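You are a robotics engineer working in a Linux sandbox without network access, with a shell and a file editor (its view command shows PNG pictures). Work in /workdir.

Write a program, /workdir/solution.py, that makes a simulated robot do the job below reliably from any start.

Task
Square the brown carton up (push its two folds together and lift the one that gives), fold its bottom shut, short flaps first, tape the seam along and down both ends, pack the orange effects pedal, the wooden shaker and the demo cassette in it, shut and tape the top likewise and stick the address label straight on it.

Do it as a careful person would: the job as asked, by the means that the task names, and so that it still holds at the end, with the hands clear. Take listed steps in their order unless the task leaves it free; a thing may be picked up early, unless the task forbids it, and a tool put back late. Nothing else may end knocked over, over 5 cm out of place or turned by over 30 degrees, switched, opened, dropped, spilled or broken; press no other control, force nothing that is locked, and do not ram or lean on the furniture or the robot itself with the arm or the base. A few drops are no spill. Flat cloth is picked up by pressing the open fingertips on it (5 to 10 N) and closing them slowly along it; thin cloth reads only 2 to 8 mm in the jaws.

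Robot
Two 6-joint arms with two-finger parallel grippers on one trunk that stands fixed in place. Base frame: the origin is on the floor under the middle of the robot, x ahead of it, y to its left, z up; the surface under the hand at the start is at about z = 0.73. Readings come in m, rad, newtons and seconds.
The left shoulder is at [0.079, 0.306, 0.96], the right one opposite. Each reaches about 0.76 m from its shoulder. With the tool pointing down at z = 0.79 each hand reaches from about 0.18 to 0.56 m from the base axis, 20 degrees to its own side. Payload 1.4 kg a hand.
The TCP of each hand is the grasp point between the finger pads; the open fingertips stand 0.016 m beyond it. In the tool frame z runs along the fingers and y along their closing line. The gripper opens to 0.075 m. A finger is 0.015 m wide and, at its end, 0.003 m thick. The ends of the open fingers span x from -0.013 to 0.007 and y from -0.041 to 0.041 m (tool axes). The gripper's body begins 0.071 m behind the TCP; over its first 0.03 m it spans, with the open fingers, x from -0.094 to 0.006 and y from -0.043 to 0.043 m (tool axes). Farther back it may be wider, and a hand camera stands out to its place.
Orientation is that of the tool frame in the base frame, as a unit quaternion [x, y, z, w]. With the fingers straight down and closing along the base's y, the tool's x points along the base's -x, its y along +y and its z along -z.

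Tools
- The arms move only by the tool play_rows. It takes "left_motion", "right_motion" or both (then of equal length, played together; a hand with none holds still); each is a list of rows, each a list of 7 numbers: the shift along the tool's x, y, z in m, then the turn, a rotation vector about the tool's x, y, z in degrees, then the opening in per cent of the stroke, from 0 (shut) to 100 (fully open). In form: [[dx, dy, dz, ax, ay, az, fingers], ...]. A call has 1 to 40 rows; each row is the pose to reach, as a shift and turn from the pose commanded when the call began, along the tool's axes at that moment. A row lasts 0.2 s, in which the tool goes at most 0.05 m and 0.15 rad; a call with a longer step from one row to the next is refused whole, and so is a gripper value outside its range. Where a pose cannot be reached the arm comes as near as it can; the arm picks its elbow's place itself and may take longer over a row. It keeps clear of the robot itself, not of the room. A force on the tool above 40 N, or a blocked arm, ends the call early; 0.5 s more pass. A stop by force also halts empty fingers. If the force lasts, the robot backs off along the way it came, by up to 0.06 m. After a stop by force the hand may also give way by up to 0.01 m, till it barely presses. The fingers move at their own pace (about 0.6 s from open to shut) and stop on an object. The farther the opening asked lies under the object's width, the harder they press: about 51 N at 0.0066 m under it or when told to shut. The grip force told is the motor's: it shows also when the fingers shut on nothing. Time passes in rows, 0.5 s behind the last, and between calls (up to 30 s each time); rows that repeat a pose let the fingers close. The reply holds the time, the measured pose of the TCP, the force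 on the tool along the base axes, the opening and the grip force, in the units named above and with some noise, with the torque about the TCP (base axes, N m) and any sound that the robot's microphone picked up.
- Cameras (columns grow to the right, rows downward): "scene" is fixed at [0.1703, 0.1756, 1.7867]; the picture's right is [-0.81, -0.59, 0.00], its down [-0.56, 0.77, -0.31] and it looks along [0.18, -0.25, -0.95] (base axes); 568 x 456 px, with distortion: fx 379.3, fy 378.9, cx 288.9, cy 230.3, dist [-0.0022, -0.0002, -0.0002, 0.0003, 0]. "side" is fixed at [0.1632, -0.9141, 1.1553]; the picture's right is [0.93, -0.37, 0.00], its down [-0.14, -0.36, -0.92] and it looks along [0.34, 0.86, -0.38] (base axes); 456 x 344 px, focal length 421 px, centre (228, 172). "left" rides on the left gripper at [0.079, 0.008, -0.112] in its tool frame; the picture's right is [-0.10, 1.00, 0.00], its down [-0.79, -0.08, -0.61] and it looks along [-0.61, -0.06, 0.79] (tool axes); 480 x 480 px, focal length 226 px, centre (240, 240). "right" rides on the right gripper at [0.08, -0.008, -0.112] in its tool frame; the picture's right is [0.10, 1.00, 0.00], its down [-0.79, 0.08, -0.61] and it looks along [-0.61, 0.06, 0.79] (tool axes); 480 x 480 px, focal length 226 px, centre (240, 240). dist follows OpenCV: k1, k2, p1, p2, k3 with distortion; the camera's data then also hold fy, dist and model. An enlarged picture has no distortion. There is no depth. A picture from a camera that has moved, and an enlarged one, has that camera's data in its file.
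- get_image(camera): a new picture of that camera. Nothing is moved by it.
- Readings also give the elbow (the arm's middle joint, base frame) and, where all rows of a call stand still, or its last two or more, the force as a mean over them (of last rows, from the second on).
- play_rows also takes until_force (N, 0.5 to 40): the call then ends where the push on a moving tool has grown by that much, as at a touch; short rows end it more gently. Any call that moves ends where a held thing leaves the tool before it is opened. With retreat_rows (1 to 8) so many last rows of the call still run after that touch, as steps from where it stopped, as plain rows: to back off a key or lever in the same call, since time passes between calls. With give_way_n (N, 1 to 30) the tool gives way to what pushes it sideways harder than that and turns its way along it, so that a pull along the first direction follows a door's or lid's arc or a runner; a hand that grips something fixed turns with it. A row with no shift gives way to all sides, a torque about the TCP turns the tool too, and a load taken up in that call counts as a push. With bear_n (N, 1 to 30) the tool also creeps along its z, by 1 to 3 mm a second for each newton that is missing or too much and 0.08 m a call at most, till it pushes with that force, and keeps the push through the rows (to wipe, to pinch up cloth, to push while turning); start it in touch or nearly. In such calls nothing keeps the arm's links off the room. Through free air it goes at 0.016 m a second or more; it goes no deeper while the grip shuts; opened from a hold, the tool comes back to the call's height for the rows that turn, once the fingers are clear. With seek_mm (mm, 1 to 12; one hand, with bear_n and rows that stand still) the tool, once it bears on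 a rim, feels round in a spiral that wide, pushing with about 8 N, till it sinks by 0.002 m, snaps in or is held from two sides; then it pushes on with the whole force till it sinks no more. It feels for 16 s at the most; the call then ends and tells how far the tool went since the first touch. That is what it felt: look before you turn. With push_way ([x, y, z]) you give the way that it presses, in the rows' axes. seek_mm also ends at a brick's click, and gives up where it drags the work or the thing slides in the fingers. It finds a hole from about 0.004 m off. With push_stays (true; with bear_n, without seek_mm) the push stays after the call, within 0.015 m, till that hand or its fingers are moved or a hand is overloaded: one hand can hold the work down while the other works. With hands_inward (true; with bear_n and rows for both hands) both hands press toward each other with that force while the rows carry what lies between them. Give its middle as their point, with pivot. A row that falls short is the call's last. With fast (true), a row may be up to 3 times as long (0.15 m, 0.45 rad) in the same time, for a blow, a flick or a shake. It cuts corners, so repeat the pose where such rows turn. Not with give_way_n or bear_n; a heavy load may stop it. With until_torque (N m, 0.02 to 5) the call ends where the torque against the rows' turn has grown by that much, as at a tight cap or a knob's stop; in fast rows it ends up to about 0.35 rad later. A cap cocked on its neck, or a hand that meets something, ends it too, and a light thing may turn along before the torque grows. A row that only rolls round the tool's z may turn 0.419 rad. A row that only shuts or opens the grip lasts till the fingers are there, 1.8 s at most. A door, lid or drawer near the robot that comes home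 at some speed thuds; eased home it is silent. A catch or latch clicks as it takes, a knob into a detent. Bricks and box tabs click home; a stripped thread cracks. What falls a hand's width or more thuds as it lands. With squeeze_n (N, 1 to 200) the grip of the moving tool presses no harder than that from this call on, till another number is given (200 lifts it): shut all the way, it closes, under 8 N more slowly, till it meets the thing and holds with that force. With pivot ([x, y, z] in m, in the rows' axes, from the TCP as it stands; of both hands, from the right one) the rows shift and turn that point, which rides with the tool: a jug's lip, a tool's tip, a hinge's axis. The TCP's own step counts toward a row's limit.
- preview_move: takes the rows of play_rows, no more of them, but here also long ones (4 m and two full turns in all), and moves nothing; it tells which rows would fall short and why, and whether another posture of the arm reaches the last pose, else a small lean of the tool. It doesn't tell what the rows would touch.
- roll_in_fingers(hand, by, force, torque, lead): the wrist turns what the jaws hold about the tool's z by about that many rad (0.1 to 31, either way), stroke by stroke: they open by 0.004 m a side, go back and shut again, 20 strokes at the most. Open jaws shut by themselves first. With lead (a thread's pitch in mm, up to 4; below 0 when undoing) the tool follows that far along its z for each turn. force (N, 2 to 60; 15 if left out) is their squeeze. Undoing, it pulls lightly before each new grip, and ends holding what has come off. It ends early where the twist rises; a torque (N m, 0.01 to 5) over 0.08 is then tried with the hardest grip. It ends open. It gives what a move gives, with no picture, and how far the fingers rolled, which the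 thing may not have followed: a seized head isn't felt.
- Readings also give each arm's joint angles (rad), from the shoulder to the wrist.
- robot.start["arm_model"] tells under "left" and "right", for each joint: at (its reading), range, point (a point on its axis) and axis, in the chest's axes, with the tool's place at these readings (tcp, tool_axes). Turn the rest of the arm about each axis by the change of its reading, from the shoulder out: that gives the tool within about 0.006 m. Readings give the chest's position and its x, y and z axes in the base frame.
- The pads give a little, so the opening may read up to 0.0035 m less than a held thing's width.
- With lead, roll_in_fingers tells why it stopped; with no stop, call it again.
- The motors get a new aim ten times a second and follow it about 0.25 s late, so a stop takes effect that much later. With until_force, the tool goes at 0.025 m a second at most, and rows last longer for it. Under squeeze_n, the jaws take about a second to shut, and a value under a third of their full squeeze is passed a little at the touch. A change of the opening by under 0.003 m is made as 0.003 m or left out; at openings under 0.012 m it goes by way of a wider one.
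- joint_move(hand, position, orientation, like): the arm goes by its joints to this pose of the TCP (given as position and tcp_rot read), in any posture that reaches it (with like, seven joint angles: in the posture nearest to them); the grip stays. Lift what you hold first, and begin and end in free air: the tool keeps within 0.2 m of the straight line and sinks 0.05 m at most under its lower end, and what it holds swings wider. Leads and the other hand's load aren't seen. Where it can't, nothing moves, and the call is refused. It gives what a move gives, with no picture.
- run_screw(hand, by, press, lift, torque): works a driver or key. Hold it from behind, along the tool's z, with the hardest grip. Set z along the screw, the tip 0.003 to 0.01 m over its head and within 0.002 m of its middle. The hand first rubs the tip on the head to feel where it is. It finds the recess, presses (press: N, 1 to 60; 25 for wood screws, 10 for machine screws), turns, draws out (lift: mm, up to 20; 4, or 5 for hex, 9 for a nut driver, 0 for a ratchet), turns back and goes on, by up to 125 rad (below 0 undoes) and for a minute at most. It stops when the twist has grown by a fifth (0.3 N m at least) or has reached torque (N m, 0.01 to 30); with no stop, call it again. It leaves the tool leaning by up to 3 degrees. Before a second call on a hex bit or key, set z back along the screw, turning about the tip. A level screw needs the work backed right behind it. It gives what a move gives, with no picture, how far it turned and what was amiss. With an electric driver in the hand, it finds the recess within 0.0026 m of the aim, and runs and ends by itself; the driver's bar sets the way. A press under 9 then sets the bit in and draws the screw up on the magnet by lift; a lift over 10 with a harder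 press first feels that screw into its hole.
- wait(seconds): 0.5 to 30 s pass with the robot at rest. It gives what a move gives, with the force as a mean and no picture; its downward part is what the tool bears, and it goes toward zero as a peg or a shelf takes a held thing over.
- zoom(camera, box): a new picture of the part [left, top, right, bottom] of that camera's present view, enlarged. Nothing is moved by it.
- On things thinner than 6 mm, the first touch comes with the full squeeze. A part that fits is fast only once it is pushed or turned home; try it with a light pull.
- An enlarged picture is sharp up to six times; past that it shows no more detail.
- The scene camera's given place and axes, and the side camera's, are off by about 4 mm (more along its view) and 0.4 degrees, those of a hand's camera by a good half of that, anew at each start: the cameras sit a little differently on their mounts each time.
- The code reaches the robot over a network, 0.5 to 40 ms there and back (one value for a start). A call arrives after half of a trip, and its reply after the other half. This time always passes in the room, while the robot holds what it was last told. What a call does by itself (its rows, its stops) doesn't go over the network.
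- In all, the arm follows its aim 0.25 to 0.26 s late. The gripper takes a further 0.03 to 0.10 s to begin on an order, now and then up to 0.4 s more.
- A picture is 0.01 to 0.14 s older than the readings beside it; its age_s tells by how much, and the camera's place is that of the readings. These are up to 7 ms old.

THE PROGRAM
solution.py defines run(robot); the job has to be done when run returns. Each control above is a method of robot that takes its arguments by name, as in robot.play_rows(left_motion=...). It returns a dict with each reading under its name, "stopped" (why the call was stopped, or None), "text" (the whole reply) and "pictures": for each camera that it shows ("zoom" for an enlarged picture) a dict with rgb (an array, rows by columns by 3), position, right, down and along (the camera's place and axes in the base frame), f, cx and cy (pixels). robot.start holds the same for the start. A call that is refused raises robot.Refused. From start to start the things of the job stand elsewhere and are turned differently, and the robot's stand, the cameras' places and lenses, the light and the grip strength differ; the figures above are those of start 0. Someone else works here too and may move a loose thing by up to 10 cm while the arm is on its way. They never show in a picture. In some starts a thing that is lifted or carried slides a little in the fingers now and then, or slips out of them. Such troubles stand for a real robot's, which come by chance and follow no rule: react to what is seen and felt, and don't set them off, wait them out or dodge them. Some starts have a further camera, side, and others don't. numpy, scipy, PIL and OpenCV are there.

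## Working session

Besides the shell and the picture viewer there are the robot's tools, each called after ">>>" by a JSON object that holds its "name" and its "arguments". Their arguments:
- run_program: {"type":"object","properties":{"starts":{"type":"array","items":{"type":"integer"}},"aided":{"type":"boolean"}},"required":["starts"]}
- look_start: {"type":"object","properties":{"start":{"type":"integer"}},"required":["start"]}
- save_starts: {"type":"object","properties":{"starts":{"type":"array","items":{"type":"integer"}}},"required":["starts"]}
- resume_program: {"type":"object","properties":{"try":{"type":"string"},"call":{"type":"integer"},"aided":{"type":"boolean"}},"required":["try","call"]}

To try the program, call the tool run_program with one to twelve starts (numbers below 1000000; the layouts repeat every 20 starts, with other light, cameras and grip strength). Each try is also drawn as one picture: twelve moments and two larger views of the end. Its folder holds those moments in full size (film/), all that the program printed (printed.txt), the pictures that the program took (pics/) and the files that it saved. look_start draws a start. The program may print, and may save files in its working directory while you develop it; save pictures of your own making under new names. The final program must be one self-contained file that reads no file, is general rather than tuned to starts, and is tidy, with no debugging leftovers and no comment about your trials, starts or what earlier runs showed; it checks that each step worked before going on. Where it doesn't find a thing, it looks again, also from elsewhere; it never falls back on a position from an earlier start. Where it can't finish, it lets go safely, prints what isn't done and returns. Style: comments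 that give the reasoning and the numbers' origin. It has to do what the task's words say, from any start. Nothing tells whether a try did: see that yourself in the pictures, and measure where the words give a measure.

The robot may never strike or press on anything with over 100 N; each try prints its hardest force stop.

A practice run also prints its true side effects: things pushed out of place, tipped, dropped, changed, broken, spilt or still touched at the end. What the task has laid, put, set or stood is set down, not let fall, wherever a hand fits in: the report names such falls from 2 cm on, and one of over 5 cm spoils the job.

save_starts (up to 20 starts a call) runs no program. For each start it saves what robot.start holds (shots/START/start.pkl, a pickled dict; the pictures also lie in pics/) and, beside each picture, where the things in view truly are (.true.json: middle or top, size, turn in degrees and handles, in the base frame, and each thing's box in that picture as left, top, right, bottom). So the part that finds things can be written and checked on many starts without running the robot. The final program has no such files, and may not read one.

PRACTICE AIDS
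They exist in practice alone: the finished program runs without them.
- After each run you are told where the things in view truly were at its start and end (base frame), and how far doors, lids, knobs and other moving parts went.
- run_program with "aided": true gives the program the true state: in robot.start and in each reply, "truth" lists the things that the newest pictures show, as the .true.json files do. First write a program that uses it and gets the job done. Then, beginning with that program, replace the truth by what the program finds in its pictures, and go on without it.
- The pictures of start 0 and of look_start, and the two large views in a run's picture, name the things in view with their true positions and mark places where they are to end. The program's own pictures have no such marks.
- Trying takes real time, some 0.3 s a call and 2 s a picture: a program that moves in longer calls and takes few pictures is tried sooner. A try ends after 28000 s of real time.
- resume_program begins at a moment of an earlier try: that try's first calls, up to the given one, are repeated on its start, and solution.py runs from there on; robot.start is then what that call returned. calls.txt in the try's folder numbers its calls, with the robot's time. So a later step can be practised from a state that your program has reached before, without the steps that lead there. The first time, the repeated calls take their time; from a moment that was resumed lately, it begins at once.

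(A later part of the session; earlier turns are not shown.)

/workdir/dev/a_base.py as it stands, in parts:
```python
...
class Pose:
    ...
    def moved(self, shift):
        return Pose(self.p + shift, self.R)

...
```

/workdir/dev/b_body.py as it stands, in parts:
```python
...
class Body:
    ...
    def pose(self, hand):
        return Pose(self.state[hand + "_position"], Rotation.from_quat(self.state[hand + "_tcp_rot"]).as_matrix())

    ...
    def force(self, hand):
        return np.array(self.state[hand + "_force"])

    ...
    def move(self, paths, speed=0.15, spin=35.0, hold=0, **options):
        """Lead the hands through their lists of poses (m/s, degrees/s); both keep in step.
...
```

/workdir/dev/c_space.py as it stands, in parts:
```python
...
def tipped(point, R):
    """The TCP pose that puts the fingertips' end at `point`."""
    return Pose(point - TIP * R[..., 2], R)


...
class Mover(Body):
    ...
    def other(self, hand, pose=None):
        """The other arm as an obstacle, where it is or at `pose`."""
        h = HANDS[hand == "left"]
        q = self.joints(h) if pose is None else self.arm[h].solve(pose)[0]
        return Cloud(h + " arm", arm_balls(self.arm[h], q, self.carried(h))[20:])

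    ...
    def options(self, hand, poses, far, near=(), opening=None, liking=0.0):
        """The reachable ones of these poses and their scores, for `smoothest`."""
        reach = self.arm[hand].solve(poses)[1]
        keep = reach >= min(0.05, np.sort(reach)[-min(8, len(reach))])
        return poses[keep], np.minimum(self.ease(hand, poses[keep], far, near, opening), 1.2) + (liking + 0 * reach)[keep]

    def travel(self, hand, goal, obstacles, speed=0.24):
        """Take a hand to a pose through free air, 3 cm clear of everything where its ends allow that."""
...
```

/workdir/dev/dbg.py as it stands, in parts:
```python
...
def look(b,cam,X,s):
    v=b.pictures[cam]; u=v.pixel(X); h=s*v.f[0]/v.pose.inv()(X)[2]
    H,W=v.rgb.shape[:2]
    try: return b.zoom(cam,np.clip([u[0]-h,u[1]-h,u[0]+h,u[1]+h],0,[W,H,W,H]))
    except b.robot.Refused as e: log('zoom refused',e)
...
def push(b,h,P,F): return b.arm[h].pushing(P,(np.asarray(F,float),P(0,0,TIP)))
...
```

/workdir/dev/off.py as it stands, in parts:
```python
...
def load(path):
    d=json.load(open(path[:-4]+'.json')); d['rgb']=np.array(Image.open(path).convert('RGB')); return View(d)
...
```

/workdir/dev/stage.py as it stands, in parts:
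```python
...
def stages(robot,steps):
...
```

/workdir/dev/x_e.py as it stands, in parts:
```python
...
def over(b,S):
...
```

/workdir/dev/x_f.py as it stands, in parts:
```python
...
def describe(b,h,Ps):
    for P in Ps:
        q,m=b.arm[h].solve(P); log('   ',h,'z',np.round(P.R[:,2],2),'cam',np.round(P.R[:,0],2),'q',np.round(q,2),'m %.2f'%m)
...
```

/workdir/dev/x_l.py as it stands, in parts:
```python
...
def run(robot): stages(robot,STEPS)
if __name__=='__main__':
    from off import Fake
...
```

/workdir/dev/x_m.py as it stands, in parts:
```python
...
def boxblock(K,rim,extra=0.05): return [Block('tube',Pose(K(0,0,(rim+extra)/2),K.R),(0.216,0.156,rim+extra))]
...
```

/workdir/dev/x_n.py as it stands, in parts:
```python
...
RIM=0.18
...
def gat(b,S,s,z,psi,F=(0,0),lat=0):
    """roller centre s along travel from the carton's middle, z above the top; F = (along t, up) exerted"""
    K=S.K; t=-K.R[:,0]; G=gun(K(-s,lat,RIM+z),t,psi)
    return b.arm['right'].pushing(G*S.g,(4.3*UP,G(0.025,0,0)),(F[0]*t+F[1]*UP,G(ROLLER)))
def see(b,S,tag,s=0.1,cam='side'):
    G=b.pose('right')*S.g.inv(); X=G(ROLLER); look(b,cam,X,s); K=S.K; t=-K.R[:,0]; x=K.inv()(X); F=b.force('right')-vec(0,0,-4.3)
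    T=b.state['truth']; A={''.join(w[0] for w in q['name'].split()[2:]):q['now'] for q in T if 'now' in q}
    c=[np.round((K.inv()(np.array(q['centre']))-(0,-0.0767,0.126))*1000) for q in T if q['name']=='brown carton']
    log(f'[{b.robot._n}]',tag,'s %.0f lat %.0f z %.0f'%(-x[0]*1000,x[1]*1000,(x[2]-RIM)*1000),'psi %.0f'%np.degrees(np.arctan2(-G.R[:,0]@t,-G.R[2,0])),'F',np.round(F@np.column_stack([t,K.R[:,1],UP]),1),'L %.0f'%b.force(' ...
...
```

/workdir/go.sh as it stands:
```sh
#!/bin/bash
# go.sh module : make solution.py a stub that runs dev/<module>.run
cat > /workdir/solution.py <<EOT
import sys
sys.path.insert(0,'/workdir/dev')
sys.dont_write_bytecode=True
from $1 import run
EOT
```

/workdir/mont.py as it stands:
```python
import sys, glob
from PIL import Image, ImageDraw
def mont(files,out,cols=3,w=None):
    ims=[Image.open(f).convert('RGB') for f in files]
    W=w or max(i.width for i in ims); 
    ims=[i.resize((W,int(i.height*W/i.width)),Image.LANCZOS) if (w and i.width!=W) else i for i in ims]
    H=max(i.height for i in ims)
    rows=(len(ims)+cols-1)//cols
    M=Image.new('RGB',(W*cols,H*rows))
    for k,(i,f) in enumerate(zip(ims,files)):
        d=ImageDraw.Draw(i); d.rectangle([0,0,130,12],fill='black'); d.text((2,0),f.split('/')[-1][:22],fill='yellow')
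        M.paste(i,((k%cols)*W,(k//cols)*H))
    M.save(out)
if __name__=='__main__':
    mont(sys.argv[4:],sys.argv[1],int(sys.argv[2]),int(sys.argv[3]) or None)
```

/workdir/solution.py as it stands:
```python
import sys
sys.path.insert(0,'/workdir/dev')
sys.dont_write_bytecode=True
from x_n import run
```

View /workdir/v/a.png

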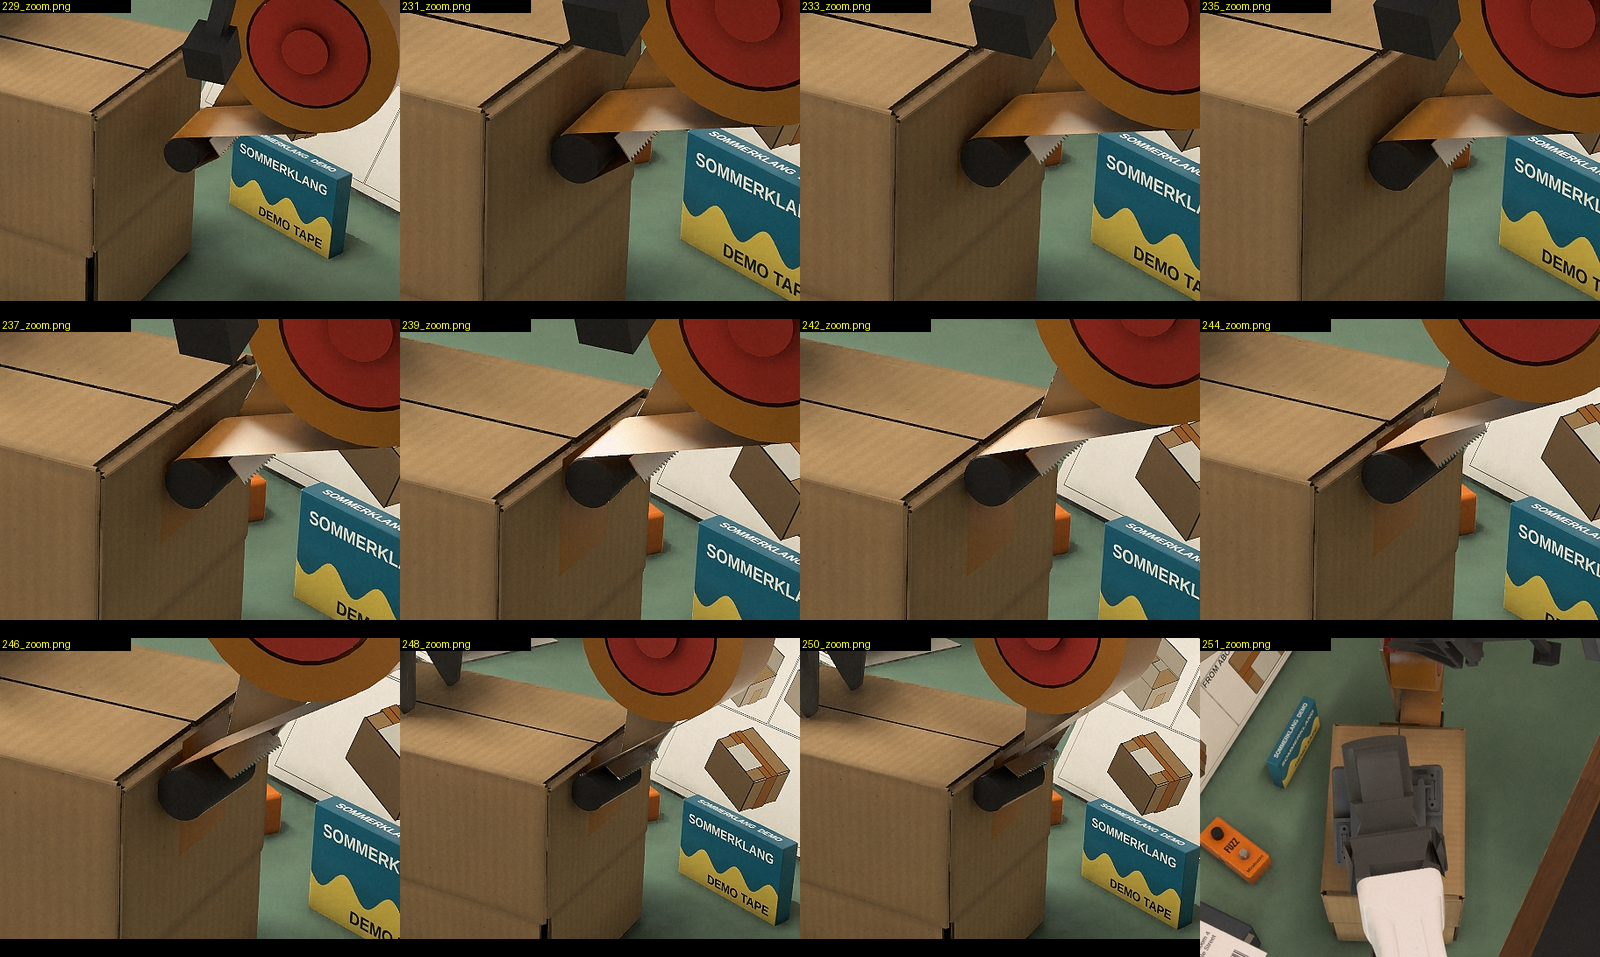

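```bash
cd /workdir
cat > dev/x_p.py <<'EOF'
from x_n import *
def roller(b,S):
    x=S.K.inv()((b.pose('right')*S.g.inv())(ROLLER)); return -x[0],x[2]-RIM
def top(b,S):
    go=lambda *a,hold=1,**k: b.move({'right':gat(b,S,*a,**k)},speed=0.04,spin=15,hold=hold)
    go(-0.14,-0.055,-10); go(-0.12,-0.055,-10,(2,0),hold=2); go(-0.116,-0.055,-10,(4,0),hold=2); see(b,S,'press',0.07); sw=roller(b,S)[0]
    z=-0.012; go(sw,z,-10,(4,0))
    while roller(b,S)[0]<sw+0.008 and z<0.03:
        z+=0.004; go(sw,z,-10,(3.5,0)); log(z,np.round(roller(b,S),4),b.force('right'))
    see(b,S,'over',0.07); s,zt=roller(b,S); S.zt=zt; S.sw=sw
    for s in np.linspace(s+0.005,-0.01,3): go(s,zt-0.002,-5,(1,-6)); see(b,S,'top')
def h2plan(b,S):
    K=S.K; t=-K.R[:,0]; c=[]
    far=B+[b.other('left',gun(K(-s,0,RIM+z),t,psi)*S.g) for s,z,psi in ((-0.01,0.012,-5),(0.05,0.012,25),(0.11,0.012,55),(0.12,-0.055,58),(0.13,-0.055,20))]
    for s in (0.0,0.03,0.06,0.09):
        Ps,sc=b.options('left',tipped(K(-s,0.06,RIM),GRID),far,boxblock(K,RIM,0),0); i=sc.argmax(); c.append((sc[i],s,Ps[i]))
    c.sort(key=lambda x:-x[0]); log([np.round(x[:2],2) for x in c]); describe(b,'left',[c[0][2]]); return c[0][2]
def swap(b,S):
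    K=S.K; h='left'; P=h2plan(b,S)
    Q=tipped(K(-0.03,0,RIM),S.Rh); b.move({h:[Q,Q.moved(0.04*UP-0.02*K.R[:,0])]},speed=0.06); see(b,S,'released',0.16)
    b.move({h:[0]}); b.travel(h,P.moved(0.03*UP),B+boxblock(K,RIM,0)); b.move({h:[P,push(b,h,P,-14*UP)]},speed=0.06,hold=1); see(b,S,'H2',0.2)
def end(b,S):
    go=lambda *a,hold=1,**k: b.move({'right':gat(b,S,*a,**k)},speed=0.04,spin=15,hold=hold)
    zt=roller(b,S)[1]; se=S.sw+0.012+0.2167
    for s,psi in ((0.04,20),(0.07,45),(se-0.012,58)): go(s,zt,psi,(1,-5)); see(b,S,'top')
    zt=roller(b,S)[1]
    while roller(b,S)[1]>zt-0.008 and s<se+0.04:
        s+=0.006; go(s,zt,58,(1,-5)); log(round(s,3),np.round(roller(b,S),4),b.force('right'))
    s,z=roller(b,S); look(b,'scene',S.K(-0.1,0,RIM),0.1)
    go(s,zt-0.024,58,(-2,0)); see(b,S,'wall',0.1,'scene'); s,z=roller(b,S)
    for z in (-0.03,-0.055): go(s,z,58,(-4,-1)); see(b,S,'wall',0.1,'scene')
    S.se=s
STEPS=STEPS[:-1]+[top,swap,end]
def run(robot): stages(robot,STEPS)
if __name__=='__main__':
    import glob; b,S,*_=pickle.load(open(sorted(glob.glob('/workdir/ck/223*'))[0],'rb')); import x_f; log=x_f.log=print; h2plan(b,S)
EOF
cd dev; time python3 x_p.py; cd ..; ./go.sh x_p
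```

```text
[array([0.53, 0.09]), array([0.3 , 0.06]), array([0.16, 0.03]), array([-0.07,  0.  ])]
    left z [-0.26 -0.83 -0.5 ] cam [-0.96  0.14  0.26] q [0.5  0.81 1.33 0.68 0.56 0.68] m 0.52
real	0m1.873s
user	0m1.485s
sys	0m0.439s
```

```bash
cd /workdir; ls dev; cat go.sh; cat last.sh
```

```text
a_base.py
b_body.py
c_space.py
dbg.py
gunlib.py
off.py
stage.py
t1.py
t2.py
x_e.py
x_f.py
x_fr.py
x_g.py
x_grip.py
x_gunlook.py
x_h.py
x_i.py
x_j.py
x_k.py
x_l.py
x_m.py
x_n.py
x_o.py
x_p.py
x_sq.py
x_t2.py
x_tape.py
y_reach.py
y_reach2.py
y_w.py
#!/bin/bash
# go.sh module : make solution.py a stub that runs dev/<module>.run
cat > /workdir/solution.py <<EOT
import sys
sys.path.insert(0,'/workdir/dev')
sys.dont_write_bytecode=True
from $1 import run
EOT
#!/bin/bash
# last.sh [cols] [width]: log of the newest run, and a montage of its pictures in v/a.png
d=$(ls -dt /workdir/runs/*/ | head -1); echo $d; cat $d/log.txt | cut -c1-220
python3 /workdir/mont.py /workdir/v/a.png ${1:-3} ${2:-0} $(ls $d/pics/*.png | grep -v /000_)
```

```bash
cd /workdir; cat dev/a_base.py dev/b_body.py
```

```text
import time

import cv2
import numpy as np
from scipy import ndimage, optimize
from scipy.spatial.transform import Rotation

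UP = np.array([0.0, 0.0, 1.0])
DEG = np.pi / 180
HANDS = ("left", "right")


class Failed(Exception):
    """A step did not work and could not be put right."""


def vec(*values):
    return np.array(values, float)


def dot(a, b):
    return np.sum(a * b, axis=-1)


def unit(v):
    v = np.asarray(v, float)
    return v / np.linalg.norm(v, axis=-1, keepdims=True)


def turn(axis, degrees):
    """Rotation matrices about an axis; `degrees` may be an array."""
    return Rotation.from_rotvec(unit(axis) * np.asarray(degrees, float)[..., None] * DEG).as_matrix()


def rotvec(matrix):
    return Rotation.from_matrix(matrix).as_rotvec()


def sin(degrees):
    return np.sin(np.asarray(degrees) * DEG)


def cos(degrees):
    return np.cos(np.asarray(degrees) * DEG)


def heading(degrees):
    return np.stack([cos(degrees), sin(degrees), 0 * cos(degrees)], -1)


def bearing(v):
    return np.arctan2(v[..., 1], v[..., 0]) / DEG


def wrap(degrees, period=360.0):
    return (degrees + period / 2) % period - period / 2


class Pose:
    """A rigid frame, or a stack of them: origin p and axes R (as columns)."""

    def __init__(self, p=(0, 0, 0), R=None):
        self.p = np.array(p, float)
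        self.R = np.eye(3) if R is None else np.array(R, float)

    @staticmethod
    def stack(poses):
        return Pose([pose.p for pose in poses], [pose.R for pose in poses])

    def __getitem__(self, index):
        return Pose(self.p[index], self.R[index])

    def __mul__(self, other):
        return Pose(self.p + (self.R @ other.p[..., None])[..., 0], self.R @ other.R)

    def __call__(self, *point):
        """Points given in this frame, in the parent frame."""
        points = np.asarray(point[0] if len(point) == 1 else point, float)
        origin = self.p[..., None, :] if self.p.ndim > 1 and points.ndim > 1 else self.p
        return points @ self.R.swapaxes(-1, -2) + origin

    def inv(self):
        back = self.R.swapaxes(-1, -2)
        return Pose(-(back @ self.p[..., None])[..., 0], back)

    def moved(self, shift):
        return Pose(self.p + shift, self.R)

    def turned(self, axis, degrees, about=None):
        about = self.p if about is None else about
        R = turn(axis, degrees)
        return Pose(about + R @ (self.p - about), R @ self.R)

    def toward(self, other, share):
        part = Rotation.from_rotvec(share * rotvec(other.R @ self.R.T)).as_matrix()
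        return Pose(self.p + share * (other.p - self.p), part @ self.R)

    def gap(self, other):
        """Distance (m) and angle (rad) to another pose."""
        return np.linalg.norm(other.p - self.p), np.linalg.norm(rotvec(other.R @ self.R.T))


def aim(along, camera_side):
    """Tool axes with the fingers along `along` and the camera (tool x) toward `camera_side`."""
    z = unit(along)
    x = unit(camera_side - z * dot(camera_side, z)[..., None])
    return np.stack([x, np.cross(z, x), z + 0 * x], -1)


class Kinematics:
    """One arm's geometry, read from robot.start["arm_model"], for its six real joints.

    The arm is a yaw joint, three pitch joints in one plane, a wrist yaw and a roll,
    so a pose can be solved in closed form. All methods but `pushing` take stacks too.
    """

    REAL = [0, 1, 3, 4, 5, 6]
    STIFFNESS = vec(80, 80, 80, 10, 10, 10)  # N m/rad: reported joint torque over joint lag

    def __init__(self, model, chest):
        self.zero = np.array(model["at"])[self.REAL]
        self.low, self.high = np.array(model["range"])[self.REAL].T
        self.points = chest(np.array(model["point"])[self.REAL])
        self.axes = unit(np.array(model["axis"])[self.REAL] @ chest.R.T)
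        self.tool = chest * Pose(model["tcp"], Rotation.from_matrix(np.array(model["tool_axes"]).T).as_matrix())
        base, shoulder, elbow, pitch, yaw, roll = self.points
        self.base = vec(base[0], base[1], shoulder[2])
        self.mirror = np.sign(self.axes[0, 2])
        self.offset = np.linalg.norm(shoulder - self.base)
        self.upper, self.fore = np.linalg.norm(elbow - shoulder), np.linalg.norm(pitch - elbow)
        outward = np.cross(self.axes[1], UP)
        self.crank = np.arctan2((pitch - elbow) @ outward, (pitch - elbow)[2]) - self.zero[1] - self.zero[2]
        wrist = roll + self.axes[5] * ((yaw - roll) @ self.axes[5])
        self.link = np.linalg.norm(wrist - pitch)
        self.wrist = self.tool.inv()(wrist)

    def chain(self, q):
        """The tool's pose, and a point on and the direction of each joint's axis."""
        angles = (np.asarray(q) - self.zero) / DEG
        frame = Pose(np.zeros(angles.shape[:-1] + (3,)), np.zeros(angles.shape[:-1] + (1, 1)) + np.eye(3))
        points, axes = [], []
        for i, (point, axis) in enumerate(zip(self.points, self.axes)):
            points.append(frame(point))
            axes.append(frame.R @ axis)
            R = frame.R @ turn(axis, angles[..., i])
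            frame = Pose(points[-1] - R @ point, R)
        return frame * self.tool, np.stack(points, -2), np.stack(axes, -2)

    def solve(self, goal):
        """Joint angles for a pose, and how far the nearest joint is from its stop (rad; below 0: out of reach)."""
        w = goal(self.wrist) - self.base
        radius = np.hypot(w[..., 0], w[..., 1])
        out, side = heading(bearing(w)), heading(bearing(w) + 90)
        x, z = goal.R[..., 0], goal.R[..., 2]
        pitch = np.arctan2(dot(z, out), z[..., 2]) % (2 * np.pi)
        r, h = radius - self.offset - self.link * np.sin(pitch), w[..., 2] - self.link * np.cos(pitch)
        reach = np.hypot(r, h)
        cosine = (reach ** 2 - self.upper ** 2 - self.fore ** 2) / (2 * self.upper * self.fore)
        bend = np.arccos(np.clip(cosine, -1, 1))
        shoulder = np.arctan2(r, h) - np.arctan2(self.fore * np.sin(bend), self.upper + self.fore * np.cos(bend))
        elbow = bend - self.crank
        normal = out * np.cos(pitch)[..., None] - UP * np.sin(pitch)[..., None]
        q = np.stack([self.mirror * bearing(w) * DEG, shoulder, elbow, pitch - shoulder - elbow,
                      np.arccos(np.clip(self.mirror * dot(z, side), -1, 1)),
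                      self.mirror * np.arctan2(dot(np.cross(normal, x), z), dot(normal, x))], -1)
        # A stretched elbow counts as a stop too: 0.3 rad of bend is 6 mm short of full reach.
        stretch = np.where(cosine < 1, bend - 0.3, -0.3 - 5 * (reach - self.upper - self.fore))
        return q, np.minimum(np.minimum(q - self.low, self.high - q).min(-1), stretch)

    def pushing(self, pose, *loads):
        """The command that leaves the soft joints at `pose` while they exert each (force, point) of `loads`."""
        q = self.solve(pose)[0]
        reached, points, axes = self.chain(q)
        torque = sum(np.cross(axes, at - points) @ force for force, at in loads)
        return self.chain(q + torque / self.STIFFNESS)[0] * reached.inv() * pose
import re
from a_base import *


class View:
    """A picture with its camera: maps between pixels and the base frame."""

    def __init__(self, data):
        self.rgb = np.ascontiguousarray(data["rgb"])
        axes = np.column_stack([data["right"], data["down"], data["along"]])
        self.pose = Pose(data["position"], Rotation.from_matrix(axes).as_matrix())
        self.f = vec(data["f"], data.get("fy", data["f"]))
        self.c = vec(data["cx"], data["cy"])
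        self.dist = np.array(data.get("dist", np.zeros(5)), float)

    def pixel(self, points):
        d = self.pose.inv()(points)
        xy = d[..., :2] / np.maximum(d[..., 2:], 1e-3)
        if self.dist.any():
            k1, k2, p1, p2, k3 = self.dist
            x, y = xy[..., 0], xy[..., 1]
            r2 = np.minimum(x * x + y * y, 1.5)
            radial = 1 + r2 * (k1 + r2 * (k2 + r2 * k3))
            xy = np.stack([x * radial + 2 * p1 * x * y + p2 * (r2 + 2 * x * x),
                           y * radial + p1 * (r2 + 2 * y * y) + 2 * p2 * x * y], -1)
        return xy * self.f + self.c - 0.5

    def ray(self, pixels):
        xy = (np.asarray(pixels, float) + 0.5 - self.c) / self.f
        if self.dist.any():
            xy = cv2.undistortPoints(xy.reshape(-1, 1, 2), np.eye(3), self.dist).reshape(xy.shape)
        return np.concatenate([xy, np.ones_like(xy[..., :1])], -1) @ self.pose.R.T

    def hit(self, pixels, z):
        """Where the pixels' rays meet the level z."""
        d = self.ray(pixels)
        return self.pose.p + d * ((z - self.pose.p[2]) / d[..., 2:])


class Body:
    """The robot's controls in absolute poses. Keeps track of the commanded pose of each hand."""

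    def __init__(self, robot):
        self.robot = robot
        self.state = dict(robot.start)
        self.pictures = {name: View(data) for name, data in robot.start["pictures"].items()}
        chest = Pose(self.state["chest position"], np.array(self.state["chest axes"]).T)
        self.arm = {h: Kinematics(robot.start["arm_model"][h], chest) for h in HANDS}
        self.cmd = {h: self.pose(h) for h in HANDS}
        self.grip = {h: 100.0 for h in HANDS}

    def call(self, name, **arguments):
        reply = getattr(self.robot, name)(**arguments)
        self.state.update(reply)
        return reply

    def pose(self, hand):
        return Pose(self.state[hand + "_position"], Rotation.from_quat(self.state[hand + "_tcp_rot"]).as_matrix())

    def joints(self, hand):
        return np.array(self.state[hand + "_joint angles"])[Kinematics.REAL]

    def force(self, hand):
        return np.array(self.state[hand + "_force"])

    def width(self, hand):
        return self.state[hand + "_grip_width"]

    def picture(self, camera):
        return View(self.call("get_image", camera=camera)["pictures"][camera])

    def zoom(self, camera, box):
        return View(self.call("zoom", camera=camera, box=[float(b) for b in box])["pictures"]["zoom"])

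    def wait(self, seconds=0.5):
        self.call("wait", seconds=seconds)

    def jump(self, hand, pose, like=None):
        """Go by the joints. This also sets the commanded pose to a known value."""
        extra = {} if like is None else {"like": np.insert(like, 2, 0.0).tolist()}
        self.call("joint_move", hand=hand, position=pose.p.tolist(),
                  orientation=Rotation.from_matrix(pose.R).as_quat().tolist(), **extra)
        self.cmd[hand] = pose

    def move(self, paths, speed=0.15, spin=35.0, hold=0, **options):
        """Lead the hands through their lists of poses (m/s, degrees/s); both keep in step.

        A number in a list is a new opening in per cent. Returns why the move was stopped, or None.
        """
        paths = {h: list(p) if isinstance(p, (list, tuple)) else [p] for h, p in paths.items()}
        now = {h: (self.cmd[h], self.grip[h]) for h in paths}
        rows = []
        for k in range(max(len(p) for p in paths.values())):
            goal, count = dict(now), 1
            for h, path in paths.items():
                if k < len(path) and isinstance(path[k], Pose):
                    goal[h] = (path[k], now[h][1])
                    far, angle = now[h][0].gap(path[k])
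                    # A row lasts 0.2 s and may go 0.05 m and 0.15 rad.
                    count = max(count, int(np.ceil(max(far / min(0.2 * speed, 0.048),
                                                       angle / min(0.2 * spin * DEG, 0.145)) - 1e-6)))
                elif k < len(path):
                    goal[h] = (now[h][0], float(path[k]))
            rows += [{h: (now[h][0].toward(goal[h][0], i / count), goal[h][1]) for h in paths}
                     for i in range(1, count + 1)]
            now = goal
        rows += [now] * hold
        for first in range(0, len(rows), 40):
            stopped = self.play(rows[first:first + 40], options)
            if stopped:
                return stopped
        return None

    def play(self, rows, options):
        motions = {}
        for h in rows[0]:
            back = self.cmd[h].inv()
            steps = [(back * row[h][0], row[h][1]) for row in rows]
            motions[h + "_motion"] = [[*s.p.tolist(), *(rotvec(s.R) / DEG).tolist(), g] for s, g in steps]
        reply = self.call("play_rows", **motions, **options)
        stopped = reply["stopped"]
        found = re.search(r"row (\d+)", stopped or "")
        k = min(int(found.group(1)), len(rows)) - 1 if found else len(rows) - 1
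        for h in rows[0]:
            start, (end, self.grip[h]) = rows[k - 1][h][0] if k else self.cmd[h], rows[k][h]
            if stopped and "now the measured one" in reply["text"]:
                end = self.pose(h)
            elif stopped:
                # The command is left on the stopped row's line, as far along as the tool got.
                line = end.p - start.p
                share = (self.pose(h).p - start.p) @ line / max(line @ line, 1e-8)
                end = start.toward(end, float(np.clip(share, -3, 1)))
            self.cmd[h] = end
        return stopped
```

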